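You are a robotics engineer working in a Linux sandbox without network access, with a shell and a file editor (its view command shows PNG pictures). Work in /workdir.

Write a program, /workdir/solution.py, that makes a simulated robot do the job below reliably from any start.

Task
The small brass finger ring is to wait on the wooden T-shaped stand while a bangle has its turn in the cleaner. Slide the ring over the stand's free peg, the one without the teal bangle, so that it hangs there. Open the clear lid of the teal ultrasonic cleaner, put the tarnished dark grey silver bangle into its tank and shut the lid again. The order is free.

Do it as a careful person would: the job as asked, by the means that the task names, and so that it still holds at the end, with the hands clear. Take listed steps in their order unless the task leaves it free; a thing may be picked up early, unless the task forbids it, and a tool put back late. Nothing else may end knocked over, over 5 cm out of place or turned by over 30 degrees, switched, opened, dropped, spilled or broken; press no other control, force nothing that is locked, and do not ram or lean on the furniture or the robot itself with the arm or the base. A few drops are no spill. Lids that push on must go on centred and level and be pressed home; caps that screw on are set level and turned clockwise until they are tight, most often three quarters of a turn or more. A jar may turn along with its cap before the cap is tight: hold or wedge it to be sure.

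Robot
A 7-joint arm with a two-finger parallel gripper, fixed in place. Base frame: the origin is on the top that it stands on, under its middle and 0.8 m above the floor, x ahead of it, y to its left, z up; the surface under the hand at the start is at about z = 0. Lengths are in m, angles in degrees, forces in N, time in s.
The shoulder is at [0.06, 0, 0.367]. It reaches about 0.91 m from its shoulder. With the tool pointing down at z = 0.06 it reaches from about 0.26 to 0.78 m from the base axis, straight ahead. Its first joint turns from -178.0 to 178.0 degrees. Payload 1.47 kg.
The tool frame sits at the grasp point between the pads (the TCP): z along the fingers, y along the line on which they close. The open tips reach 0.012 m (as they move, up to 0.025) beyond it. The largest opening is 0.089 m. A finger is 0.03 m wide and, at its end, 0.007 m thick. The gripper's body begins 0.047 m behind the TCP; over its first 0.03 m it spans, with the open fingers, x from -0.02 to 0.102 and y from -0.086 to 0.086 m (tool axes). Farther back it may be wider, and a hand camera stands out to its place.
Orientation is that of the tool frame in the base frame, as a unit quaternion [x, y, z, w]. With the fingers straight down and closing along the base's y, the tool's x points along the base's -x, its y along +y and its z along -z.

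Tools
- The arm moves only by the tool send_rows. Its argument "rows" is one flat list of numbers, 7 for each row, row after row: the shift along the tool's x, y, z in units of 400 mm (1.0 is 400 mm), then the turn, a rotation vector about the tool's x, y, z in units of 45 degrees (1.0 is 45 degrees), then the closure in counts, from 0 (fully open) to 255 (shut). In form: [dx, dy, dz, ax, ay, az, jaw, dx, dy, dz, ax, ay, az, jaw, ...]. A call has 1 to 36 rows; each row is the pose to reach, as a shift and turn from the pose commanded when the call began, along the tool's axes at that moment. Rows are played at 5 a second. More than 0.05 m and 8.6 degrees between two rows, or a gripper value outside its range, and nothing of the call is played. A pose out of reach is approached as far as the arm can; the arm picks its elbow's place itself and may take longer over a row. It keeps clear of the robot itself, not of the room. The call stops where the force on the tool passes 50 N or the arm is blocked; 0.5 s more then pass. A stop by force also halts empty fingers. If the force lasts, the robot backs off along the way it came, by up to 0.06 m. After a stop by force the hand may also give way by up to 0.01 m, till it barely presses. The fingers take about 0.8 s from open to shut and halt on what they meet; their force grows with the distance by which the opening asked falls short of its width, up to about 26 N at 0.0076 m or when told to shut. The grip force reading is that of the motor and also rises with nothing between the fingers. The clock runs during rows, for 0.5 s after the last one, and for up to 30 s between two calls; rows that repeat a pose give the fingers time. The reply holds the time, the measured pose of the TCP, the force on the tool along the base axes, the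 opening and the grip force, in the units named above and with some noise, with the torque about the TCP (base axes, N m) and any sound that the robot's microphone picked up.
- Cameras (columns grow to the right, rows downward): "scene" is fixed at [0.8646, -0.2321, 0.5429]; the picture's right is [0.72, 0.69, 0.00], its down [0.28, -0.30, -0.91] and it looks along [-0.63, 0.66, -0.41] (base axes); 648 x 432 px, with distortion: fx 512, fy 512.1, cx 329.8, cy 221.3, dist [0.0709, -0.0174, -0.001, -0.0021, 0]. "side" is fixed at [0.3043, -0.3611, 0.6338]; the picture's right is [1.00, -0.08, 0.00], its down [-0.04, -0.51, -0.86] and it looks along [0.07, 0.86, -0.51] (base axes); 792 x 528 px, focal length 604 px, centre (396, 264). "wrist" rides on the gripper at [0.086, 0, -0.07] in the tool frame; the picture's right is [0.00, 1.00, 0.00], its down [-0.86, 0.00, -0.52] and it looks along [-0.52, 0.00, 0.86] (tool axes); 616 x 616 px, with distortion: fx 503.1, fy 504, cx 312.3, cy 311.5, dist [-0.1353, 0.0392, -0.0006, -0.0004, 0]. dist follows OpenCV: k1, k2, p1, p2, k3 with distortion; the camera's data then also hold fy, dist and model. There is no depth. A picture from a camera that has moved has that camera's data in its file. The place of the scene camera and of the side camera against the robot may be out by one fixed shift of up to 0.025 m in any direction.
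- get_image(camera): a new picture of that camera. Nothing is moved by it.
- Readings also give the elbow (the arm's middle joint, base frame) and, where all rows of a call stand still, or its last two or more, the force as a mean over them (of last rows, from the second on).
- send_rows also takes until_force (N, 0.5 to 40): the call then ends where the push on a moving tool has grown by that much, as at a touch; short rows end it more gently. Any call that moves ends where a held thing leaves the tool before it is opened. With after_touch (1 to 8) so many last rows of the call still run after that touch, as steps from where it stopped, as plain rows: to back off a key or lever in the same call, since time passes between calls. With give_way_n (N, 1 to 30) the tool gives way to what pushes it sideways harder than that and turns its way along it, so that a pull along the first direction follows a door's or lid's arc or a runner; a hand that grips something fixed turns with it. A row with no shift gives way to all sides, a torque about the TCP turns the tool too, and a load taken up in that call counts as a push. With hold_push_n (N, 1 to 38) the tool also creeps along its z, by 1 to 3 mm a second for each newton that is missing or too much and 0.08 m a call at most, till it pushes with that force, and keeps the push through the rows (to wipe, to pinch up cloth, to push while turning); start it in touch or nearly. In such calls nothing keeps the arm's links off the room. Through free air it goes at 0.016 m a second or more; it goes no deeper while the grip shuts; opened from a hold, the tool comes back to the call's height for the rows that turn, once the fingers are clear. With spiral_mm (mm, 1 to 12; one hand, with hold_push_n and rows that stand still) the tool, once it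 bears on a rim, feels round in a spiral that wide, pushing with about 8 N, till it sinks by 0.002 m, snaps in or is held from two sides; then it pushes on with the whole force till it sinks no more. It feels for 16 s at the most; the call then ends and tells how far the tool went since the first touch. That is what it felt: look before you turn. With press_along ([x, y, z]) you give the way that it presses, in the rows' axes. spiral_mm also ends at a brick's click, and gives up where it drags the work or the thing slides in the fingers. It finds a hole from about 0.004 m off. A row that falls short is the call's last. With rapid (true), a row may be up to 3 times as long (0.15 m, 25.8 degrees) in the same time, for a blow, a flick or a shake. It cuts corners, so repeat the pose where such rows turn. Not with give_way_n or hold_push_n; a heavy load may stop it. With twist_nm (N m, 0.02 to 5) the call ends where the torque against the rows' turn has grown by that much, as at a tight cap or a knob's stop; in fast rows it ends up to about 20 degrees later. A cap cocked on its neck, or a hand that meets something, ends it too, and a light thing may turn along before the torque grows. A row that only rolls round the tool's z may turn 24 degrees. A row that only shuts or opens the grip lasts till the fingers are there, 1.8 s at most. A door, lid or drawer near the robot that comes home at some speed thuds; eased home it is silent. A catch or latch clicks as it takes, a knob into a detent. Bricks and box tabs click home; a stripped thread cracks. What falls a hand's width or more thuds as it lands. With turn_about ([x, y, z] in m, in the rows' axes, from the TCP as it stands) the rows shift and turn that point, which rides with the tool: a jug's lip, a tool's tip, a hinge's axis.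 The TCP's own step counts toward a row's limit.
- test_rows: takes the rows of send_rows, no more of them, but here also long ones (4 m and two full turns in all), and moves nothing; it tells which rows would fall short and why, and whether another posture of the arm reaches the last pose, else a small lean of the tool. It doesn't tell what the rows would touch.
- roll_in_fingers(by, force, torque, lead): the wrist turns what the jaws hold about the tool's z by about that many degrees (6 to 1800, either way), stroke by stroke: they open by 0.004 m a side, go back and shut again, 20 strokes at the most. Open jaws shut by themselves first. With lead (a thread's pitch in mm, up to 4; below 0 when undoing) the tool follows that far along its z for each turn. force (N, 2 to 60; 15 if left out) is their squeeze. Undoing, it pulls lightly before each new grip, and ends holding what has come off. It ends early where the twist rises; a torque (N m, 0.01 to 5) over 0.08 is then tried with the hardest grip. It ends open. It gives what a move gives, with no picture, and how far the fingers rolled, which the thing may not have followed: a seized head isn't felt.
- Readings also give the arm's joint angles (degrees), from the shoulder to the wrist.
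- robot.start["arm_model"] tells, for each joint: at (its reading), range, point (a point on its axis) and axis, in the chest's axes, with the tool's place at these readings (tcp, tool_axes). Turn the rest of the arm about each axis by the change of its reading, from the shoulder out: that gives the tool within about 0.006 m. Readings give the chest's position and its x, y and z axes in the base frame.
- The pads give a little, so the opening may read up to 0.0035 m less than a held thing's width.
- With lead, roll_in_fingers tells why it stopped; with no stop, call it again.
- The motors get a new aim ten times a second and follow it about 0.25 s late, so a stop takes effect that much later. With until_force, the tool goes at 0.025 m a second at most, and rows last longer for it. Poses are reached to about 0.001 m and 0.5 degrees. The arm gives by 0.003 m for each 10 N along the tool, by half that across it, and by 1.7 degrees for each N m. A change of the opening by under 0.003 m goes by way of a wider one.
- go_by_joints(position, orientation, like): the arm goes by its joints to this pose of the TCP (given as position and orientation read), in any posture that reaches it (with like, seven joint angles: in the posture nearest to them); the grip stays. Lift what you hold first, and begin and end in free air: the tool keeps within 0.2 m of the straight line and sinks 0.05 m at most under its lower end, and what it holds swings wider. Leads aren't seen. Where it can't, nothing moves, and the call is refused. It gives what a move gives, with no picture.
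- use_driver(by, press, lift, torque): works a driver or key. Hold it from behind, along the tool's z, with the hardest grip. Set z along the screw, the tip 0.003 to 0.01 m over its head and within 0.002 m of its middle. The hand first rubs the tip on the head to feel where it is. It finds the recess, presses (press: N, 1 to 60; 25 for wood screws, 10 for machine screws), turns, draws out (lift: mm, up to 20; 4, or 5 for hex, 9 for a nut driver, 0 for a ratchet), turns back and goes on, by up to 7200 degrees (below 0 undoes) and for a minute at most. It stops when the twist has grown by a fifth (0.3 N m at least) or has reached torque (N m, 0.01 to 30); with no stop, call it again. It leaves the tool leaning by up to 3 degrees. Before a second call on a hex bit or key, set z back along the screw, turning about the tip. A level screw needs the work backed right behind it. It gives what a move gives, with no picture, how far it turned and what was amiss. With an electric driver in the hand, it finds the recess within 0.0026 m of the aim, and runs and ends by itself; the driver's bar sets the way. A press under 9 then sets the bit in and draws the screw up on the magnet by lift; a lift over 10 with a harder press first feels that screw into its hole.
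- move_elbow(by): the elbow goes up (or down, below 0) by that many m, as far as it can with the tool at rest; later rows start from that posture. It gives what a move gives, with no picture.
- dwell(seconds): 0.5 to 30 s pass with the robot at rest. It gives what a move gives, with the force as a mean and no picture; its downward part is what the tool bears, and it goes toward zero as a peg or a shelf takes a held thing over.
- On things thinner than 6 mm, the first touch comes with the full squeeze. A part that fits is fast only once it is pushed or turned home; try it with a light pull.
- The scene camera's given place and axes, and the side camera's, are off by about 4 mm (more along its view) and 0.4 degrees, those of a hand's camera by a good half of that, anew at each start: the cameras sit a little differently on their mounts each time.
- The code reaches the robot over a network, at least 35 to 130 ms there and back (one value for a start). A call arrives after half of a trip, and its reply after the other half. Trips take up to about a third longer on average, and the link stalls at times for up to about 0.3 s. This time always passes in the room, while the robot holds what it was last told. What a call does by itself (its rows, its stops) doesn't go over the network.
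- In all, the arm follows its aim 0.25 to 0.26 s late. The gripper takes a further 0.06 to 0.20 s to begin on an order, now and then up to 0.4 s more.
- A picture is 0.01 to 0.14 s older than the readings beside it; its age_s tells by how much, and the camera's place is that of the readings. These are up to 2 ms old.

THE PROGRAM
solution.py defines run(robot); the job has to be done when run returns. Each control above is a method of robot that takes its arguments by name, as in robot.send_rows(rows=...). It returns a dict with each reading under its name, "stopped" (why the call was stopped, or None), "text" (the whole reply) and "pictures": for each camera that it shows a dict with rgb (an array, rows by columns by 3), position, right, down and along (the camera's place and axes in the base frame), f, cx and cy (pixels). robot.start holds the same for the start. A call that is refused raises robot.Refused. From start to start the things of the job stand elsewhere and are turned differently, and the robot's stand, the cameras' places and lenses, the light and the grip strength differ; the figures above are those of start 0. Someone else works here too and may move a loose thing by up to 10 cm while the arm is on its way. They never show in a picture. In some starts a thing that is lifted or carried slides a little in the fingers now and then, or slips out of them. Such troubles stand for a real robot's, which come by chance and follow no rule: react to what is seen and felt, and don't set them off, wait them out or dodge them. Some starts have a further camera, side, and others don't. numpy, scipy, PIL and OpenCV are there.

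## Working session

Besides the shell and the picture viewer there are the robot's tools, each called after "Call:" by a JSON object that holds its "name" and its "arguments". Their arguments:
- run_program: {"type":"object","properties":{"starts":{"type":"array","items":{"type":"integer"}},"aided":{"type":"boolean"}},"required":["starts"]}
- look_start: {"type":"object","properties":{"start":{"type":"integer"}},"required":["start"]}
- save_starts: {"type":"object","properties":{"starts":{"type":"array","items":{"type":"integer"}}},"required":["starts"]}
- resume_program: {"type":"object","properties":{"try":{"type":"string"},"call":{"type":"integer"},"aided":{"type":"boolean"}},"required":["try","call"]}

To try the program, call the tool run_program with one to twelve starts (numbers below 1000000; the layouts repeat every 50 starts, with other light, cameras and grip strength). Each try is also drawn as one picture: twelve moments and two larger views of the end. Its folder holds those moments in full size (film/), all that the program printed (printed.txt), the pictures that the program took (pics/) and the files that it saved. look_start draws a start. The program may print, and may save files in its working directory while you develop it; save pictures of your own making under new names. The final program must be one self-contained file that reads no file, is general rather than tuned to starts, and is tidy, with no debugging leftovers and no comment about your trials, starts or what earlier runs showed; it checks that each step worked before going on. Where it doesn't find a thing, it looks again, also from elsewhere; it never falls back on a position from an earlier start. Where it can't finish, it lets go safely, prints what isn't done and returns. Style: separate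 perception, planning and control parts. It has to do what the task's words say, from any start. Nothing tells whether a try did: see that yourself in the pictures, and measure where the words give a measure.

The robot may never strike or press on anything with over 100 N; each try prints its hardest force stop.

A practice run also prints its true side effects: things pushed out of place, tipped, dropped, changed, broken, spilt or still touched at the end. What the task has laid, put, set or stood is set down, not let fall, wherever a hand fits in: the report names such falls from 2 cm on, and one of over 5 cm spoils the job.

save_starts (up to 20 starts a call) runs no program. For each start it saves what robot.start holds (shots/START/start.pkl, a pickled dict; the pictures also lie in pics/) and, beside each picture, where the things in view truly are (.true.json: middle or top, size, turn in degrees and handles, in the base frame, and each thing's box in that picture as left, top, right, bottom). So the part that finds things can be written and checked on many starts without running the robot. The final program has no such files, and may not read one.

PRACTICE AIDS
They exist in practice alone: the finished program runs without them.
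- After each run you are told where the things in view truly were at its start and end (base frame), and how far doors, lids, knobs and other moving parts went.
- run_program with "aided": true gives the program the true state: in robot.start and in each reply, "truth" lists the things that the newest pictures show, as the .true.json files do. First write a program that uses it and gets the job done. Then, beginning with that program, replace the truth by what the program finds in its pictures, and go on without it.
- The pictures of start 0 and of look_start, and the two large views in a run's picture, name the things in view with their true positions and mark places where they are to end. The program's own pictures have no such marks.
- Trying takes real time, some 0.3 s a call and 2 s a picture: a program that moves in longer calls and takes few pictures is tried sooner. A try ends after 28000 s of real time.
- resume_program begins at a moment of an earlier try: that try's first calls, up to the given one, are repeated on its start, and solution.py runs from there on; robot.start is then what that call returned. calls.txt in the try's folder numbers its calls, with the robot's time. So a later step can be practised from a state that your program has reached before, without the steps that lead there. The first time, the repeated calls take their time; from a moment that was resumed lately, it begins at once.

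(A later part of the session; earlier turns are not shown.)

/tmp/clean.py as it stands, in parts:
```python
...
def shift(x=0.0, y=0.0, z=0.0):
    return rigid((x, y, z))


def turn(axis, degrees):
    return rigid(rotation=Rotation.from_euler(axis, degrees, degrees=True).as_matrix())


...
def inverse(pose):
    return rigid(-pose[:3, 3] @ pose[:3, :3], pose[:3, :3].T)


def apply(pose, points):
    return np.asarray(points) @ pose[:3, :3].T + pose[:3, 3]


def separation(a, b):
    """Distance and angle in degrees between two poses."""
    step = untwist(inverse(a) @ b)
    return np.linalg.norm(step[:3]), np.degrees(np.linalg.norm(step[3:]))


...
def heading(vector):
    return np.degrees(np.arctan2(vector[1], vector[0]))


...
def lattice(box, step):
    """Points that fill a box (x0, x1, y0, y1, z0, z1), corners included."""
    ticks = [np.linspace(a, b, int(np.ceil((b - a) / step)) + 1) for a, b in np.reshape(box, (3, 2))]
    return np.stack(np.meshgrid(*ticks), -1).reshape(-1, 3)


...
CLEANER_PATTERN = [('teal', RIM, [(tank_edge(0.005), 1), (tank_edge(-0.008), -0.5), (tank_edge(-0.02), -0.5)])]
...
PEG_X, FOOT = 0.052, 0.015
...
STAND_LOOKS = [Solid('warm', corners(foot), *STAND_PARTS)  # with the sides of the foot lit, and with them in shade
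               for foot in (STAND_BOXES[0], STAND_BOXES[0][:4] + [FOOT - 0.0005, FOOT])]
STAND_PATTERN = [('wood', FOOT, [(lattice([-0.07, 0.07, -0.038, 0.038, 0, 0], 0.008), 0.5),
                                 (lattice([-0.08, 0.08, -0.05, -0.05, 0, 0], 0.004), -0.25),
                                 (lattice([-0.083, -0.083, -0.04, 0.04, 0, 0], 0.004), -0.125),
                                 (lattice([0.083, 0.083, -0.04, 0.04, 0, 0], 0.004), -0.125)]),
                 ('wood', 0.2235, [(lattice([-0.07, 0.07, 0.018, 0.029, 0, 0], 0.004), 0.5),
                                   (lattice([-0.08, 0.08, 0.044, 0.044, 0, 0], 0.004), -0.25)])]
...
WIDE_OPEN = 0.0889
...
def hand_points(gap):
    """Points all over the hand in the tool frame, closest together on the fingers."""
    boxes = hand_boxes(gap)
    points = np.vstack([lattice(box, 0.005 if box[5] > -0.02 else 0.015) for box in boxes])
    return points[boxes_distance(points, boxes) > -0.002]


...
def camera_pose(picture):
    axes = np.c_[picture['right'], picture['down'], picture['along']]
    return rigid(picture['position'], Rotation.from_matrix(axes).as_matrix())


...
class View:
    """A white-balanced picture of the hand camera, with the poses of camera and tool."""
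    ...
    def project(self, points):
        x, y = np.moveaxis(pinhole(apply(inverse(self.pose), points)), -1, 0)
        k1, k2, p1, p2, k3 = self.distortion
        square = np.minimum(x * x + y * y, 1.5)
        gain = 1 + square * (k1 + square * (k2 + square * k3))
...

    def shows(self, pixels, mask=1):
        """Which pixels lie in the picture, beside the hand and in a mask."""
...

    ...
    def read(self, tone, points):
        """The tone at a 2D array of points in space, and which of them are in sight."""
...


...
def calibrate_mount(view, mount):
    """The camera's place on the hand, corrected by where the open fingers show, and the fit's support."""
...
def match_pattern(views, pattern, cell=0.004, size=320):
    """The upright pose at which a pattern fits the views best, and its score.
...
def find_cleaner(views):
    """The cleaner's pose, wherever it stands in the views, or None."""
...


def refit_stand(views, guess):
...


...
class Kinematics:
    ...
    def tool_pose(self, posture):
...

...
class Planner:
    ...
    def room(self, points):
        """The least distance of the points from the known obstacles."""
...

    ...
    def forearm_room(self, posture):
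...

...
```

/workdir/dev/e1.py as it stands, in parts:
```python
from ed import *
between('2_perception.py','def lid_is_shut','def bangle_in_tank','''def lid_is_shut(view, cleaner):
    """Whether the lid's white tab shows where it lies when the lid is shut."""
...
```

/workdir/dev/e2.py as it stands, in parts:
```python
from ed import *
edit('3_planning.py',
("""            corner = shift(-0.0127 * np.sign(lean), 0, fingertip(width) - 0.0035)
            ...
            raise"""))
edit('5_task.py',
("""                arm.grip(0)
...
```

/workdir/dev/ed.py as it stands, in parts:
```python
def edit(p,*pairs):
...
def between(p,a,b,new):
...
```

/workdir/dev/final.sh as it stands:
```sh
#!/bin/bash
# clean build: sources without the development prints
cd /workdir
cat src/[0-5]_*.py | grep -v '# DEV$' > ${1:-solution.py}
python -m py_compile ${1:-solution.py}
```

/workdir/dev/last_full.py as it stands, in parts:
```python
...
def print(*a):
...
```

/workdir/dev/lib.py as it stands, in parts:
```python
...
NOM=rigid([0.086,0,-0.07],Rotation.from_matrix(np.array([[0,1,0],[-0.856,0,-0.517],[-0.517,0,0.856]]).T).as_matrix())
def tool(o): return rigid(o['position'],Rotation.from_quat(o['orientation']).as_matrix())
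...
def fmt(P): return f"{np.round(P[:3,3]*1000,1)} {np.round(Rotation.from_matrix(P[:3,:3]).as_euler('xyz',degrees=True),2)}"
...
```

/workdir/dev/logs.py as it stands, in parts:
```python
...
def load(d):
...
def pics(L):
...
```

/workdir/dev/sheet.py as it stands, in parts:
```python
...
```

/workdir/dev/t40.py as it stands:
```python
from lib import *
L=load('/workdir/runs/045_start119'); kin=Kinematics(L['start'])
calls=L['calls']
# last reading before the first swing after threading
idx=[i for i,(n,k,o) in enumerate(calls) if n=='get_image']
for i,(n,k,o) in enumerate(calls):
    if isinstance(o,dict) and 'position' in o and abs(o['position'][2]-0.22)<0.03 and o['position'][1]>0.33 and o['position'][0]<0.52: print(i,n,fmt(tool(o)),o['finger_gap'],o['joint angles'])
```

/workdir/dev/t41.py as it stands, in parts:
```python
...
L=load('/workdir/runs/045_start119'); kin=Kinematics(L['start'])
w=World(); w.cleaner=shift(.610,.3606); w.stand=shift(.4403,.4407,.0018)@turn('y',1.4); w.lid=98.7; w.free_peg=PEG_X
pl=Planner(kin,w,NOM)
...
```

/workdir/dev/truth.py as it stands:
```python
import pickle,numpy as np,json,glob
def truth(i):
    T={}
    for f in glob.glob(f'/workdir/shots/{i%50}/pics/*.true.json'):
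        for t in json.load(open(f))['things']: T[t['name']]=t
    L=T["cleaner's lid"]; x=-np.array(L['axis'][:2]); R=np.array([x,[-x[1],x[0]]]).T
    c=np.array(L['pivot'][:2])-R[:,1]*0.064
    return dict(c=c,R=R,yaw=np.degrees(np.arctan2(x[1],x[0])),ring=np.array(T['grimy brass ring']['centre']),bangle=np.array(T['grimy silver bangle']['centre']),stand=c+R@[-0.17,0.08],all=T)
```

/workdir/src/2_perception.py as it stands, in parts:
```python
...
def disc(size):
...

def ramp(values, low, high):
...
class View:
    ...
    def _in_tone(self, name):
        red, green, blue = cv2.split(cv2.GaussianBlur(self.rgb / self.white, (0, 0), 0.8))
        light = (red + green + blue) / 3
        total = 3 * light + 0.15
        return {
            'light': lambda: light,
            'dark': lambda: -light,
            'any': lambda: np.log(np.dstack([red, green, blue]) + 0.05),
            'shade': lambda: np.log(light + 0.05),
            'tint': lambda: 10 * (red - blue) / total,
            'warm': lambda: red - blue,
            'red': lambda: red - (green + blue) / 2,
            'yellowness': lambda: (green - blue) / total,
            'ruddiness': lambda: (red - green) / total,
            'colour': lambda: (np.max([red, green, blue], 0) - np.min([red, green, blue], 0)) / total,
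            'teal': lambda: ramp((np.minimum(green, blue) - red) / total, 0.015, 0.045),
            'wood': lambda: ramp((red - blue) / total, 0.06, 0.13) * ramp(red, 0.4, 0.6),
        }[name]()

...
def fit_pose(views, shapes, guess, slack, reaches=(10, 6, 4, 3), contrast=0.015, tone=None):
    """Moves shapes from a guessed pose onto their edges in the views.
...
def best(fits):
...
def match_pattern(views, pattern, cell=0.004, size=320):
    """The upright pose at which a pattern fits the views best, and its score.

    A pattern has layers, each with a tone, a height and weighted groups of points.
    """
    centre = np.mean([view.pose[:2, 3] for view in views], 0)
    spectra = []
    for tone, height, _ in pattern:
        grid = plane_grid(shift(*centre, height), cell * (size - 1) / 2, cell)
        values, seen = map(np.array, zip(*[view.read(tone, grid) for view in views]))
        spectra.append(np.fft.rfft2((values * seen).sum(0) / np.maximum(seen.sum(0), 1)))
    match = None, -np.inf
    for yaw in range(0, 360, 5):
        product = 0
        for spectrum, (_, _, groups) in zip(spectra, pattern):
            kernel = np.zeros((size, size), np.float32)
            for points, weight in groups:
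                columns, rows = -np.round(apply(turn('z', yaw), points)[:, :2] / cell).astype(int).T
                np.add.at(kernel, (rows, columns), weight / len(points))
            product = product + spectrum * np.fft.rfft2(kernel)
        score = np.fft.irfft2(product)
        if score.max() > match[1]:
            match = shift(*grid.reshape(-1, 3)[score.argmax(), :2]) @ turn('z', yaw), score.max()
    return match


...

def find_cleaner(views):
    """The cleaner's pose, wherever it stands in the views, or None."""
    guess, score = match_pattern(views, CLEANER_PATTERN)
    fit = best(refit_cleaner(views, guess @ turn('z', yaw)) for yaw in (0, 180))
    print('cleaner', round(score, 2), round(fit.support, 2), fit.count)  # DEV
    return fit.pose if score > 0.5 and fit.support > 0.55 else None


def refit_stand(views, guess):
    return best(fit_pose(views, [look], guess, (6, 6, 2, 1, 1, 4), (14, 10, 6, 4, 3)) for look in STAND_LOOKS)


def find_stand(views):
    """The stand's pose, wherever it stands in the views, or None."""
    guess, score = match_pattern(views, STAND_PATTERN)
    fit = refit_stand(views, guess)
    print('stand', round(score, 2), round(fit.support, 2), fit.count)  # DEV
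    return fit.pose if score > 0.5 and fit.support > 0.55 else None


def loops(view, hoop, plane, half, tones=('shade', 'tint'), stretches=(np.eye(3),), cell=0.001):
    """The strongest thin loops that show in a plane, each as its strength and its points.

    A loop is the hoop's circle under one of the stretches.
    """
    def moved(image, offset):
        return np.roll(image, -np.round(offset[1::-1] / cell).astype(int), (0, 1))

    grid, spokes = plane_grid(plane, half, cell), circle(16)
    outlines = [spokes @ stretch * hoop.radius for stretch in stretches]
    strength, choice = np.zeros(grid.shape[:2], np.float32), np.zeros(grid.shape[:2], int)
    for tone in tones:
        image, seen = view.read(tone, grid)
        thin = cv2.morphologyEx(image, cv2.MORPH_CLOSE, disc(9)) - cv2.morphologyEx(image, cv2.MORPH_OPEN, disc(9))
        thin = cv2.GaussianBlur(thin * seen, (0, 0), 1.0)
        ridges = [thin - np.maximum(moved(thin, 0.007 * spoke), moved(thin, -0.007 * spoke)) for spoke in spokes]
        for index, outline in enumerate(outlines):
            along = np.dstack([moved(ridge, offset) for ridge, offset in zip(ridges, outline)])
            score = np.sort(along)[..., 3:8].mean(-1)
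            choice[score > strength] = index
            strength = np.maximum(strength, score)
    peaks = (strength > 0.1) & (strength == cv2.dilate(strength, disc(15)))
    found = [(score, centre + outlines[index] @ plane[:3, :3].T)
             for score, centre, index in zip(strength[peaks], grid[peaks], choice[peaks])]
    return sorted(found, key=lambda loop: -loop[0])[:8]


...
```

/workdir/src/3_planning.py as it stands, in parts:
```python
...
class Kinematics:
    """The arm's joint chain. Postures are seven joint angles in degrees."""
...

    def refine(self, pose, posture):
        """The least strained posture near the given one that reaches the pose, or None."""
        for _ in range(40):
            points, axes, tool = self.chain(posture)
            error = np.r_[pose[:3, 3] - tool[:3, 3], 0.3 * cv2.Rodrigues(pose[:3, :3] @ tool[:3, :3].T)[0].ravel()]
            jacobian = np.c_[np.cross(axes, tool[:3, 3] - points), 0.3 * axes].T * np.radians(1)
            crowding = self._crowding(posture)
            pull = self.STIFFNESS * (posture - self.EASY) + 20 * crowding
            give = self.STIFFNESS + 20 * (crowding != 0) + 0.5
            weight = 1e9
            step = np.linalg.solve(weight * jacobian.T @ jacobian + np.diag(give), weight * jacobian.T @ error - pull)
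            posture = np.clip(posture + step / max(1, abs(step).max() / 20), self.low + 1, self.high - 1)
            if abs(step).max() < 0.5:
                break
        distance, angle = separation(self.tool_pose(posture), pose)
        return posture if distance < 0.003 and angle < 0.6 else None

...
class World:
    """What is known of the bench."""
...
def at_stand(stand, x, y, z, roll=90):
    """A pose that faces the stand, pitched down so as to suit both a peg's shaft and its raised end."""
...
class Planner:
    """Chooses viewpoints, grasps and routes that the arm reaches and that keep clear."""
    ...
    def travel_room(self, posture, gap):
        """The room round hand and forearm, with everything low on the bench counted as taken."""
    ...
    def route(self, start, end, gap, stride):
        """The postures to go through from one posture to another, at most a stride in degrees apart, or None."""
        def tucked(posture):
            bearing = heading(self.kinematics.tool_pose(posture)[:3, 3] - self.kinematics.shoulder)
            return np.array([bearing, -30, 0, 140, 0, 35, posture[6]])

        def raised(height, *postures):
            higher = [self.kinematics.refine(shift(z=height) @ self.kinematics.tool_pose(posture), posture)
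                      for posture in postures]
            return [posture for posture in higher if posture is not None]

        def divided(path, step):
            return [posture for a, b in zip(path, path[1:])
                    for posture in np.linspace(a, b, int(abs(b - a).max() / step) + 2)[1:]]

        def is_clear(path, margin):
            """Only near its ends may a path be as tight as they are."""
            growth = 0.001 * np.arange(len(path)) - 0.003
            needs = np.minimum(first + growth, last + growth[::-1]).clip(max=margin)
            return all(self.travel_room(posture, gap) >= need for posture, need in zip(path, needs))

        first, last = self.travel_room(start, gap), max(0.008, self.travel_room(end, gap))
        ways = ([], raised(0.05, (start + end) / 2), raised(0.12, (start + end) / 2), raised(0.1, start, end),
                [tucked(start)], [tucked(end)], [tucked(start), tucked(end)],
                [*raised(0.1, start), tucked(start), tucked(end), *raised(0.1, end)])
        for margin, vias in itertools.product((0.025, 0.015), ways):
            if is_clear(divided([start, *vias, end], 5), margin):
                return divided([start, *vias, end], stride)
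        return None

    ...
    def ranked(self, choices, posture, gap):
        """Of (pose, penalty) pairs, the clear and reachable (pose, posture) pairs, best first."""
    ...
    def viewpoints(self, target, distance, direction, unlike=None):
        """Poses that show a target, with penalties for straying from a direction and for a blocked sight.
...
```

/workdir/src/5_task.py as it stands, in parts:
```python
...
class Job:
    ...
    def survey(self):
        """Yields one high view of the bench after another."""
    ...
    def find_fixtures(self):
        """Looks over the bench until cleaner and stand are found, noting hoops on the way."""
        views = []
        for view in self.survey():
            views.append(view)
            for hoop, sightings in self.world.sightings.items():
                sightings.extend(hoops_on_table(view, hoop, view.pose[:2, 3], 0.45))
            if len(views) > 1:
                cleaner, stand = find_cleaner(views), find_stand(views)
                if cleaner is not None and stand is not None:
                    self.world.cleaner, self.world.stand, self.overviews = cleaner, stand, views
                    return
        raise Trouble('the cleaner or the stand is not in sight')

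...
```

```bash
cd /workdir; grep -v -E "trim|ring \[|bangle \[" runs/046_start156/dev.txt | cut -c1-150 | head -40; cd dev; python logs.py 046_start156 "range(0,6)" 3 420; grep -v trim ../runs/046_start129/dev.txt | grep -B8 -m1 "no clear way" | cut -c1-160; sed -i 's/045_start119/046_start129/; s/0.52: print/0.47: print/' t40.py; python t40.py | tail -22 | head -16
```

```text
== get_bearings
    travel [443.5 102.3 414. ] [179.9 -40.1  15. ] [ 15. -44.  -0. 157.   0.  27.  -0.] legs 3
mount [1.7 0.7 4.2] [0. 0. 0.] 0.8148148148148148
    travel [443.1 104.  418.2] [180.  -40.1  15. ] [ 15. -44.   0. 156.  -0.  28.   0.] legs 1
    travel [339.8 281.7 418.2] [180.  -40.1  45. ] [ 45. -44.   0. 156.  -0.  28.   0.] legs 1
cleaner 0.79 0.75 346
stand 0.35 0.18 260
    travel [ 443.7 -101.6  418.2] [180.  -40.1 -15. ] [-15. -44.   0. 156.  -0.  28.   0.] legs 1
cleaner 0.8 0.75 346
stand 0.46 0.05 229
    travel [161.5 384.  418.2] [180.  -40.1  75. ] [ 75. -44.   0. 156.  -0.  28.   0.] legs 2
cleaner 0.8 0.75 346
stand 0.47 0.06 228
    travel [ 341.4 -279.9  418.2] [180.  -40.1 -45. ] [-45. -44.   0. 156.  -0.  28.   0.] legs 2
cleaner 0.79 0.75 346
stand 0.38 0.16 421
    travel [ 163.7 -383.2  418.2] [180.  -40.1 -75. ] [-75. -44.   0. 156.  -0.  28.   0.] legs 1
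   [refused] go_by_joints it found no way there; nothing moved
    travel [ 163.7 -383.2  418.2] [180.  -40.1 -75. ] [-75. -44.   0. 156.  -0.  28.   0.] legs 1
   [refused] go_by_joints it found no way there; nothing moved
    travel [ 163.7 -383.2  418.2] [180.  -40.1 -75. ] [-75. -44.   0. 156.  -0.  28.   0.] legs 1
   [refused] go_by_joints it found no way there; nothing moved
look_from: there is no clear way to where the hand has to go
get_bearings: the cleaner or the stand is not in sight
    travel [ 443.7 -101.6  418.2] [180.  -40.1 -15. ] [-15. -44.   0. 156.  -0.  28.   0.] legs 1
mount [-0.  0. -0.] [0. 0. 0.] 0.8379629629629629
    travel [ 443.7 -101.6  418.2] [180.  -40.1 -15. ] [-15. -44.   0. 156.  -0.  28.   0.] legs 1
    travel [443.1 104.  418.2] [180.  -40.1  15. ] [ 15. -44.   0. 156.  -0.  28.   0.] legs 1
cleaner 0.73 0.72 174
stand 0.46 0.05 220
    travel [ 341.4 -279.9  418.2] [180.  -40.1 -45. ] [-45. -44.   0. 156.  -0.  28.   0.] legs 1
cleaner 0.73 0.73 174
stand 0.25 0.03 521
    travel [339.8 281.7 418.2] [180.  -40.1  45. ] [ 45. -44.   0. 156.  -0.  28.   0.] legs 2
cleaner 0.78 0.79 346
stand 0.34 0.18 261
    travel [ 163.7 -383.2  418.2] [180.  -40.1 -75. ] [-75. -44.   0. 156.  -0.  28.   0.] legs 2
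   [refused] go_by_joints it found no way there; nothing moved
    travel [ 163.7 -383.2  418.2] [180.  -40.1 -75. ] [-75. -44.   0. 156.  -0.  28.   0.] legs 1
   [refused] go_by_joints it found no way there; nothing moved
    gripped 0.0236 10.5 [ 0.5  0.  -0.2]
      low 0.035 0 (0.1, 0.9) 9 room 0.008 doubt 3
    rim touch [ 0.8 -0.5  0.2] 0.0236 9.8
    straight 0.019495997023229787
    held ring [-0.8 -0.3 12.2] [-0.1 -1.5  0. ] support 0.61 79 gap 0.0239
  stand [390.5 441.9   1.5] [0.2 1.3 0.2] tip [447.6 403.8 218.1] support 0.95 811
    held ring [ 0.2 -0.1 10.9] [-0.1 -1.   0. ] support 0.72 76 gap 0.0232
  ring on peg [ -0.7 -15.8  -4.4] support 0.95 381
ring_hangs: there is no clear way to where the hand has to go
78 send_rows [447.8 345.9 231.7] [175.45  70.13 -94.09] 0.0239 [-48.2, 54.3, 77.8, 135.1, 62.3, 17.6, 43.3]
79 dwell [447.7 345.9 231.6] [175.45  70.13 -94.09] 0.0239 [-48.2, 54.3, 77.8, 135.1, 62.3, 17.6, 43.3]
81 send_rows [447.2 383.2 224.9] [175.45  70.13 -94.09] 0.0232 [-41.0, 59.9, 77.7, 131.4, 63.7, 10.9, 41.5]
82 send_rows [447.8 391.5 221.5] [175.45  70.13 -94.09] 0.0232 [-39.2, 61.2, 77.4, 130.3, 64.0, 9.8, 40.7]
83 send_rows [447.7 400.2 216.7] [175.45  70.13 -94.09] 0.0232 [-37.4, 62.9, 77.1, 129.1, 64.5, 8.3, 39.7]
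84 send_rows [446.8 414.9 216.2] [175.45  70.13 -94.09] 0.0232 [-34.8, 64.6, 77.4, 127.4, 65.3, 6.2, 38.8]
85 send_rows [446.9 414.7 212.4] [175.45  70.13 -94.09] 0.0232 [-34.6, 65.2, 77.1, 127.3, 65.3, 6.0, 38.3]
86 dwell [446.8 414.7 212.4] [175.45  70.13 -94.09] 0.0232 [-34.7, 65.2, 77.1, 127.3, 65.3, 6.0, 38.3]
88 send_rows [446.8 414.7 212.4] [175.45  70.13 -94.09] 0.0319 [-34.7, 65.2, 77.1, 127.3, 65.3, 6.0, 38.2]
89 send_rows [446.8 414.9 215.6] [175.51  70.21 -93.85] 0.0319 [-34.8, 64.7, 77.3, 127.4, 65.3, 6.2, 38.7]
90 send_rows [447.4 399.7 216.7] [175.45  70.13 -94.09] 0.0319 [-37.5, 62.8, 77.0, 129.2, 64.7, 8.4, 39.5]
91 send_rows [447.7 391.3 221.4] [175.51  70.21 -93.85] 0.0319 [-39.2, 61.1, 77.3, 130.3, 64.3, 9.9, 40.5]
92 send_rows [447.9 383.4 224.9] [175.45  70.13 -94.09] 0.0319 [-40.8, 59.6, 77.5, 131.2, 64.0, 11.3, 41.4]
93 send_rows [448.  344.6 231.8] [175.51  70.21 -93.85] 0.0319 [-48.5, 54.5, 77.9, 135.2, 61.6, 17.5, 43.8]
```

View /workdir/v/a.jpg

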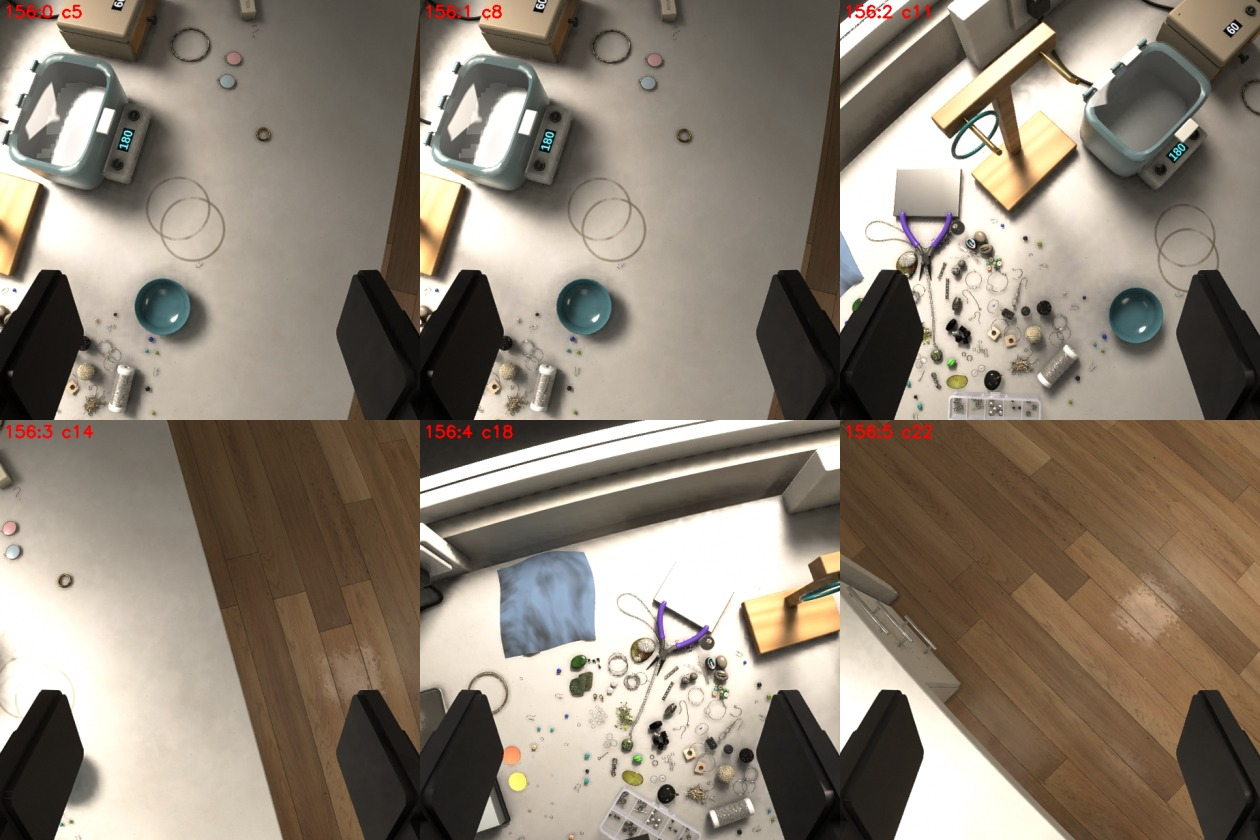

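```bash
cd /workdir/dev; cat > t43.py <<'E'
# cache survey views of every logged start
from lib import *
import pickle,io,contextlib,os
out={}
for d in sorted(glob.glob('/workdir/runs/0[2-9]*_start*'),reverse=True):
    n=int(d.split('start')[-1])
    if n in out or not os.path.exists(d+'/log.pkl'): continue
    try:
        L=pickle.load(open(d+'/log.pkl','rb')); P=pics(L)[:7]
        for k,p,o in P: p['rgb']=cv2.imdecode(p['rgb'],1)
        m0=inverse(tool(L['start']))@camera_pose(L['start']['pictures']['wrist'])
        m,s=calibrate_mount(View(P[0][1],tool(P[0][2]),m0,P[0][2]["finger_gap"]),m0)
        S=[]
        for k,p,o in P[1:]:
            if abs(o['position'][2]-0.415)>0.02: break
            S.append((p,tool(o),m,o['finger_gap']))
        if len(S)>1: out[n]=S
    except Exception as e: print(d,e)
pickle.dump(out,open('/tmp/survey.pkl','wb')); print(sorted((n,len(s)) for n,s in out.items()))
E
python t43.py; cat > t44.py <<'E'
from lib import *
import pickle,io,contextlib
D=pickle.load(open('/tmp/survey.pkl','rb'))
for n in sorted(D):
    V=[View(*a) for a in D[n]]
    with contextlib.redirect_stdout(io.StringIO()): c=find_cleaner(V)
    g0,s0=match_pattern(V,CLEANER_PATTERN)
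    st=c@shift(-0.17,0.08,0.0017)
    g,s=match_pattern(V,STAND_PATTERN); f=refit_stand(V,st)
    pts=apply(st,lattice([-0.07, 0.07, -0.038, 0.0, FOOT, FOOT], 0.008))[None]
    v=max(V,key=lambda v:v.shows(v.project(pts)).sum())
    y=v.read('tint',pts)[0]/10
    print(n,len(V),'cl %.2f'%s0,'stand %.2f off %.0f fit %.2f'%(s,1000*separation(g,st)[0],f.support),'warmth',np.percentile(y,[10,50,90]).round(3))
E
python t44.py
```

```text
/workdir/runs/032_start4 'wrist'
[(1, 2), (2, 2), (3, 2), (4, 2), (5, 2), (7, 4), (8, 2), (9, 4), (10, 4), (11, 2), (12, 4), (13, 2), (14, 2), (15, 4), (16, 2), (18, 2), (20, 2), (22, 4), (23, 2), (25, 2), (26, 2), (27, 2), (28, 2), (29, 2), (30, 2), (31, 2), (32, 4), (33, 2), (34, 2), (51, 2), (57, 2), (60, 2), (64, 2), (72, 2), (102, 4), (103, 4), (105, 2), (108, 2), (113, 2), (116, 2), (119, 2), (123, 2), (126, 2), (129, 2), (131, 2), (133, 2), (154, 2), (156, 6), (159, 2), (161, 2), (162, 2)]
1 2 cl 0.85 stand 0.94 off 3 fit 0.95 warmth [0.157 0.174 0.188]
2 2 cl 0.80 stand 0.84 off 2 fit 0.98 warmth [0.136 0.167 0.186]
3 2 cl 0.87 stand 0.87 off 3 fit 0.98 warmth [0.149 0.171 0.182]
4 2 cl 0.80 stand 0.86 off 3 fit 0.91 warmth [0.154 0.166 0.18 ]
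5 2 cl 0.83 stand 0.95 off 2 fit 0.94 warmth [0.145 0.165 0.185]
7 4 cl 0.88 stand 0.96 off 3 fit 0.98 warmth [0.158 0.17  0.183]
8 2 cl 0.82 stand 0.92 off 3 fit 0.99 warmth [0.155 0.17  0.186]
9 4 cl 0.80 stand 0.81 off 3 fit 0.92 warmth [0.159 0.169 0.179]
10 4 cl 0.82 stand 0.94 off 4 fit 0.90 warmth [0.159 0.171 0.185]
11 2 cl 0.78 stand 0.71 off 9 fit 0.94 warmth [0.106 0.148 0.17 ]
12 4 cl 0.91 stand 0.98 off 2 fit 0.84 warmth [0.176 0.184 0.192]
13 2 cl 0.80 stand 0.93 off 3 fit 0.98 warmth [0.161 0.174 0.188]
14 2 cl 0.79 stand 0.82 off 3 fit 0.91 warmth [0.151 0.166 0.178]
15 4 cl 0.78 stand 0.53 off 8 fit 0.90 warmth [0.068 0.12  0.176]
16 2 cl 0.83 stand 0.84 off 3 fit 0.97 warmth [0.152 0.168 0.18 ]
18 2 cl 0.77 stand 0.77 off 2 fit 0.93 warmth [0.151 0.166 0.18 ]
20 2 cl 0.81 stand 0.97 off 4 fit 0.99 warmth [0.158 0.172 0.185]
22 4 cl 0.90 stand 0.94 off 3 fit 0.96 warmth [0.163 0.178 0.192]
23 2 cl 0.81 stand 0.75 off 3 fit 0.90 warmth [0.138 0.172 0.183]
25 2 cl 0.80 stand 0.93 off 4 fit 0.95 warmth [0.165 0.174 0.185]
26 2 cl 0.86 stand 0.98 off 3 fit 0.84 warmth [0.166 0.183 0.198]
27 2 cl 0.82 stand 0.59 off 10 fit 0.96 warmth [0.092 0.134 0.173]
28 2 cl 0.80 stand 0.95 off 3 fit 0.94 warmth [0.161 0.17  0.18 ]
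29 2 cl 0.81 stand 0.94 off 2 fit 0.96 warmth [0.16  0.173 0.187]
30 2 cl 0.81 stand 0.91 off 3 fit 0.99 warmth [0.159 0.17  0.182]
31 2 cl 0.81 stand 0.86 off 2 fit 0.97 warmth [0.152 0.167 0.181]
32 4 cl 0.83 stand 0.95 off 2 fit 0.94 warmth [0.159 0.169 0.178]
33 2 cl 0.79 stand 0.70 off 3 fit 0.97 warmth [0.133 0.152 0.17 ]
34 2 cl 0.80 stand 0.95 off 2 fit 0.98 warmth [0.155 0.169 0.181]
51 2 cl 0.89 stand 0.97 off 3 fit 0.96 warmth [0.168 0.179 0.188]
57 2 cl 0.80 stand 0.72 off 3 fit 0.99 warmth [0.131 0.16  0.177]
60 2 cl 0.74 stand 0.50 off 3 fit 0.89 warmth [0.094 0.141 0.174]
64 2 cl 0.91 stand 0.98 off 2 fit 0.95 warmth [0.172 0.181 0.192]
72 2 cl 0.78 stand 0.89 off 2 fit 0.88 warmth [0.156 0.169 0.181]
102 4 cl 0.85 stand 0.92 off 3 fit 0.96 warmth [0.161 0.176 0.189]
103 4 cl 0.82 stand 0.93 off 2 fit 0.97 warmth [0.158 0.174 0.189]
105 2 cl 0.86 stand 0.93 off 2 fit 0.90 warmth [0.165 0.177 0.189]
108 2 cl 0.83 stand 0.97 off 6 fit 0.92 warmth [0.157 0.177 0.196]
113 2 cl 0.86 stand 0.97 off 3 fit 0.99 warmth [0.166 0.183 0.196]
116 2 cl 0.82 stand 0.94 off 3 fit 0.95 warmth [0.161 0.171 0.188]
119 2 cl 0.81 stand 0.71 off 2 fit 0.94 warmth [0.148 0.163 0.173]
123 2 cl 0.85 stand 0.86 off 2 fit 0.90 warmth [0.159 0.173 0.182]
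126 2 cl 0.83 stand 0.69 off 5 fit 0.93 warmth [0.134 0.164 0.178]
129 2 cl 0.82 stand 0.94 off 2 fit 0.97 warmth [0.163 0.173 0.186]
131 2 cl 0.81 stand 0.92 off 2 fit 0.99 warmth [0.149 0.171 0.184]
133 2 cl 0.90 stand 0.91 off 2 fit 0.98 warmth [0.149 0.178 0.193]
154 2 cl 0.88 stand 0.94 off 2 fit 0.97 warmth [0.159 0.175 0.187]
156 6 cl 0.80 stand 0.38 off 43 fit 0.90 warmth [0.069 0.114 0.161]
159 2 cl 0.88 stand 0.96 off 3 fit 0.93 warmth [0.164 0.173 0.182]
161 2 cl 0.85 stand 0.75 off 2 fit 0.91 warmth [0.16  0.177 0.19 ]
162 2 cl 0.77 stand 0.93 off 2 fit 0.94 warmth [0.161 0.172 0.183]
```

```bash
cd /workdir; python - <<'E'
import sys; sys.path.insert(0,'dev')
from ed import *
edit('2_perception.py',
 ('''    """The upright pose at which a pattern fits the views best, and its score.
''','''    """The upright poses at which a pattern fits the views well, the best first.
'''),
 ('''    match = None, -np.inf
    for yaw in range(0, 360, 5):
''','''    yaws, scores = np.arange(0, 360, 5), []
    for yaw in yaws:
'''),
 ('''        score = np.fft.irfft2(product)
        if score.max() > match[1]:
            match = shift(*grid.reshape(-1, 3)[score.argmax(), :2]) @ turn('z', yaw), score.max()
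    return match
''','''        scores.append(np.fft.irfft2(product))
    score = np.max(scores, 0)
    peaks = (score > 0.25) & (score == cv2.dilate(score, disc(7)))
    matches = sorted(zip(score[peaks], grid[peaks], yaws[np.argmax(scores, 0)[peaks]]), key=lambda match: -match[0])
    print('pattern', np.round([match[0] for match in matches[:8]], 2))  # DEV
    return [shift(*spot[:2]) @ turn('z', yaw) for _, spot, yaw in matches[:8]]
'''),
 ("ramp((red - blue) / total, 0.06, 0.13)", "ramp((red - blue) / total, 0.04, 0.09)"))
between('2_perception.py','def find_cleaner(views):','def loops(','''def refit_stand(views, guess):
    return best(fit_pose(views, [look], guess, (6, 6, 2, 1, 1, 4), (14, 10, 6, 4, 3)) for look in STAND_LOOKS)


def find_fixture(views, pattern, refit):
    """The pose of the cleaner or the stand, wherever it stands in the views, or None."""
    for guess in match_pattern(views, pattern):
        fit = best(refit(views, guess @ turn('z', yaw)) for yaw in (0, 180))
        print('   fixture', fmt(fit.pose), round(fit.support, 2), fit.count)  # DEV
        if fit.support > 0.55 and fit.count > 150:
            return fit.pose
    return None


''')
edit('5_task.py',("                cleaner, stand = find_cleaner(views), find_stand(views)\n","""                cleaner = find_fixture(views, CLEANER_PATTERN, refit_cleaner)
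                stand = find_fixture(views, STAND_PATTERN, refit_stand)
"""))
E
cat dev/ed.py; sed -n '/^def match_pattern/,/^def loops/p' src/2_perception.py | tail -32; cd dev; cat > t45.py <<'E'
from lib import *
import pickle,io,contextlib,re
D=pickle.load(open('/tmp/survey.pkl','rb'))
gain=float(sys.argv[1]); only=eval(sys.argv[2]) if len(sys.argv)>2 else sorted(D)
bad=0; sc=[]; fs=[]; ts=[]
for n in only:
    V=[View(dict(a[0],rgb=np.clip(a[0]['rgb']*gain,0,255).astype(np.uint8)),*a[1:]) for a in D[n]]
    for k in range(2,len(V)+1):
        s=io.StringIO()
        with contextlib.redirect_stdout(s):
            c=find_fixture(V[:k],CLEANER_PATTERN,refit_cleaner); st=find_fixture(V[:k],STAND_PATTERN,refit_stand)
        sup=[(float(l.split()[-2]),int(l.split()[-1])) for l in s.getvalue().splitlines() if 'fixture' in l]
        fs+=[a for a in sup if a[0]<=0.55 or a[1]<=150]
        if c is not None and st is not None: break
    ok=c is not None and st is not None and separation(c@shift(-0.17,0.08,0.0017),st)[0]<0.006 and abs(c[1,3]-0.36)<0.004 and abs(heading(c[:,0]))<3
    if ok: ts.append(sup[-1][0]); sc.append(float(re.findall(r'pattern \[([\d.]+)',s.getvalue())[-1]))
    if not ok or len(sup)>2: print(n,k,len(V),ok,sup, None if c is None else fmt(c), None if st is None else fmt(st))
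print('gain',gain,'lowest scores',sorted(sc)[:5],'lowest true support',sorted(ts)[:4],'highest rejected',sorted(fs)[-5:])
E
(python t45.py 1.0 > /tmp/o1 &  python t45.py 1.25 > /tmp/o2; wait); cut -c1-260 /tmp/o1 /tmp/o2
```

```text
def edit(p,*pairs):
    p='/workdir/src/'+p; s=open(p).read()
    for a,b in pairs:
        assert s.count(a)==1,(p,a,s.count(a))
        s=s.replace(a,b)
    open(p,'w').write(s)
def between(p,a,b,new):
    p='/workdir/src/'+p; s=open(p).read(); i=s.index(a); j=s.index(b,i) if b else len(s)
    open(p,'w').write(s[:i]+new+s[j:])
            kernel = np.zeros((size, size), np.float32)
            for points, weight in groups:
                columns, rows = -np.round(apply(turn('z', yaw), points)[:, :2] / cell).astype(int).T
                np.add.at(kernel, (rows, columns), weight / len(points))
            product = product + spectrum * np.fft.rfft2(kernel)
        scores.append(np.fft.irfft2(product))
    score = np.max(scores, 0)
    peaks = (score > 0.25) & (score == cv2.dilate(score, disc(7)))
    matches = sorted(zip(score[peaks], grid[peaks], yaws[np.argmax(scores, 0)[peaks]]), key=lambda match: -match[0])
    print('pattern', np.round([match[0] for match in matches[:8]], 2))  # DEV
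    return [shift(*spot[:2]) @ turn('z', yaw) for _, spot, yaw in matches[:8]]


def refit_cleaner(views, guess):
    return fit_pose(views, CLEANER + [TAB], guess, (5, 5, 0.3, 0.01, 0.01, 4))


def refit_stand(views, guess):
    return best(fit_pose(views, [look], guess, (6, 6, 2, 1, 1, 4), (14, 10, 6, 4, 3)) for look in STAND_LOOKS)


def find_fixture(views, pattern, refit):
    """The pose of the cleaner or the stand, wherever it stands in the views, or None."""
    for guess in match_pattern(views, pattern):
        fit = best(refit(views, guess @ turn('z', yaw)) for yaw in (0, 180))
        print('   fixture', fmt(fit.pose), round(fit.support, 2), fit.count)  # DEV
        if fit.support > 0.55 and fit.count > 150:
            return fit.pose
    return None


def loops(view, hoop, plane, half, tones=('shade', 'tint'), stretches=(np.eye(3),), cell=0.001):
156 2 6 True [(0.75, 346), (0.15, 283), (0.91, 369)] [610.6 362.   -0.2] [ 0.   -0.    0.37] [440.5 442.6   2.2] [0.28 1.36 0.11]
gain 1.0 lowest scores [0.38, 0.59, 0.68, 0.76, 0.85] lowest true support [0.81, 0.85, 0.88, 0.89] highest rejected [(0.3, 227), (0.32, 253), (0.36, 149), (0.38, 213), (0.53, 225)]
60 2 2 True [(0.78, 353), (0.16, 275), (0.21, 260), (0.7, 351)] [561.  361.4  -0.2] [-0.   -0.    0.07] [391.2 442.5   1.1] [5.1  1.25 0.27]
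156 5 6 True [(0.84, 346), (0.07, 428), (0.19, 423), (0.18, 403), (0.17, 383), (0.05, 417), (0.07, 461), (0.65, 447)] [610.7 361.9  -0.2] [ 0.   -0.    0.42] [439.7 443.8   0.7] [5.23 1.61 0.23]
gain 1.25 lowest scores [0.43, 0.44, 0.52, 0.54, 0.55] lowest true support [0.56, 0.57, 0.58, 0.6] highest rejected [(0.29, 232), (0.3, 227), (0.3, 228), (0.32, 253), (0.36, 290)]
```

```bash
cd /workdir; python - <<'E'
import sys; sys.path.insert(0,'dev')
from ed import *
between('2_perception.py','    for guess in match_pattern(views, pattern):','def loops(','''    fits = [refit(views, guess @ turn('z', yaw)) for guess in match_pattern(views, pattern) for yaw in (0, 180)]
    for fit in sorted(fits, key=lambda fit: fit.support)[-2:]: print('   fixture', fmt(fit.pose), round(fit.support, 2), fit.count)  # DEV
    fits = [fit for fit in fits if fit.support > 0.55 and fit.count > 150]
    return best(fits).pose if fits else None


''')
E
cd dev; sed -i 's/045_start119/046_start129/; s/shift(.610,.3606)/shift(.560,.3606)/; s/shift(.4403,.4407,.0018)/shift(.3905,.4419,.0015)/; s/^start=.*/start=np.array([-48.5, 54.5, 77.9, 135.2, 61.6, 17.5, 43.8])/' t41.py; cat >> t41.py <<'E'
for p in np.linspace(start,end,16)[:8]:
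    hand=apply(kin.tool_pose(p),hand_points(0.032)); print(fmt(kin.tool_pose(p)), round(pl.room(hand),3), round(hand[:,2].min(),3), round(pl.forearm_room(p),3))
E
python t41.py
```

```text
5 0.030508979988775692
[  19.    3.    0.  145.   95.   64. -145.] 0.07061787652082456 False
[  13.   16.    2.  128.   77.   74. -141.] 0.061532287481311246 False
[  26.   -9.    4.  158.  120.   51. -150.] 0.0615508200930522 False
[  11.   30.    4.  107.   64.   85. -137.] 0.046986176208741535 False
[  10.  -20.   38.  164.  155.   42. -152.] 0.045923632264768616 False
[ 30.  22.   2. -13. -21. -21. -16. -17. -13.  -5.   6.  21.  42.  65.  64.  70.]
[ 30.  21.  14.   7.   9.   7.  14.  28.  51.  64.  68.  77. 103. 137. 173. 210.]
[210. 207. 205. 204. 203. 203. 198. 196. 196. 196. 200. 202. 203. 205. 207. 206.]
[206. 184. 164. 146. 131. 118. 107.  98.  90.  83.  77.  72.  69.  68.  70.  70.]
[ 20.4636   2.6409   0.5549 133.5451  89.9934  62.0219  48.9713]
[ 30.  24.   7.  -7. -18. -23. -24. -20. -12.   1.  17.  37.  43.  49.  62.  90.]
[447.8 344.5 231.9] [175.5   70.17 -93.95] 0.031 0.152 0.218
[422.8 347.1 201.4] [-163.64   66.62  -67.54] 0.022 0.125 0.201
[401.2 345.2 175.6] [-149.43   60.97  -47.91] 0.031 0.103 0.186
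[383.6 340.  154.8] [-140.05   54.06  -33.28] 0.029 0.088 0.174
[370.1 332.8 138.8] [-133.72   46.3   -21.88] 0.033 0.08 0.166
[360.9 324.7 127.8] [-129.34   37.83  -12.57] 0.038 0.079 0.161
[355.6 316.6 121.5] [-126.31   28.73   -4.7 ] 0.038 0.085 0.159
[353.9 309.3 119.8] [-124.31   19.      2.17] 0.044 0.083 0.161
```

```bash
cd /workdir; python - <<'E'
import sys; sys.path.insert(0,'dev')
from ed import *
edit('3_planning.py',
 ('''    def refine(self, pose, posture):
        """The least strained posture near the given one that reaches the pose, or None."""''','''    def refine(self, pose, posture, ease=True):
        """A posture near the given one that reaches the pose, eased as far as it goes if so asked, or None."""'''),
 ("pull = self.STIFFNESS * (posture - self.EASY) + 20 * crowding", "pull = ease * (self.STIFFNESS * (posture - self.EASY) + 20 * crowding)"),
 ("self.kinematics.refine(shift(z=height) @ self.kinematics.tool_pose(posture), posture)\n", "self.kinematics.refine(shift(z=height) @ self.kinematics.tool_pose(posture), posture, ease=False)\n"),
 ('''                [*raised(0.1, start), tucked(start), tucked(end), *raised(0.1, end)])''',
  '''                *[[*raised(height, start), tucked(start), tucked(end), *raised(height, end)] for height in (0.1, 0.2)])'''))
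E
cd dev; python t41.py | head -6; cat > t46.py <<'E'
from lib import *
import pickle,re,collections
cnt=collections.Counter()
for d in sorted(glob.glob('/workdir/runs/04[1-6]_*'))[int(sys.argv[1])::2]:
    L=pickle.load(open(d+'/log.pkl','rb')); kin=Kinematics(L['start'])
    m=re.search(r'  cleaner \[ *([\d.]+)',open(d+'/dev.txt').read())
    if not m: continue
    w=World(); w.cleaner=shift(float(m.group(1))/1000,.36); w.stand=w.cleaner@shift(-.17,.081,.0017)@turn('y',1.4); w.lid=98; w.free_peg=PEG_X
    pl=Planner(kin,w,NOM); C=L['calls']
    goals={'stand':[(at_stand(w.stand @ turn('z', yaw), 0, -0.13, 0.26, roll=-90), abs(yaw)) for yaw in (0, -15, 15, -30, 30)],
           'cleaner':list(pl.viewpoints(apply(w.cleaner,[0,0,.1]),0.24,[0,0,1])), 'table':list(pl.viewpoints(np.array([.55,.1,0]),0.3,[0,0,1]))}
    ends={k:pl.ranked(g,kin.EASY,WIDE_OPEN)[0][1] for k,g in goals.items()}
    for i in range(1,len(C)):
        if C[i][0]=='go_by_joints' and C[i-1][0]=='send_rows' and isinstance(C[i-1][2],dict):
            o=C[i-1][2]; p=np.array(o['joint angles']); gap=round(o['finger_gap'],3)
            r0=pl.travel_room(p,gap)
            if r0<0.003: cnt['skipped']+=1; continue
            for k,e in ends.items():
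                ok=pl.route(p,e,gap,60) is not None; cnt[k,ok]+=1
                if not ok: print(d[-14:],i,k,p,fmt(tool(o)),round(r0,3))
print(cnt)
E
(python t46.py 0 > /tmp/o1 & python t46.py 1 > /tmp/o2; wait); cut -c1-200 /tmp/o1 /tmp/o2 | tail -20
```

```text
5 0.030508979988775692
[  19.    3.    0.  145.   95.   64. -145.] 0.07061787652082456 True
[  13.   16.    2.  128.   77.   74. -141.] 0.061532287481311246 True
[  26.   -9.    4.  158.  120.   51. -150.] 0.0615508200930522 True
[  11.   30.    4.  107.   64.   85. -137.] 0.046986176208741535 True
[  10.  -20.   38.  164.  155.   42. -152.] 0.045923632264768616 True
Counter({('stand', True): 183, ('cleaner', True): 183, ('table', True): 183})
Counter({('stand', True): 186, ('cleaner', True): 186, ('table', True): 186})
```

```bash
cd /workdir && ls && dev/final.sh /tmp/clean.py; python dev/lint.py /tmp/clean.py; wc -l src/*.py /tmp/clean.py
```

```text
__pycache__
dev
pics
runs
shots
solution.py
src
src_v1
src_v2
src_v3
src_v4
src_v5
src_v6
src_v7
src_v8
start0
tab.py
v
unused def run
   116 src/0_geometry.py
   162 src/1_models.py
   418 src/2_perception.py
   480 src/3_planning.py
    96 src/4_control.py
   495 src/5_task.py
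  1737 /tmp/clean.py
  3504 total
```

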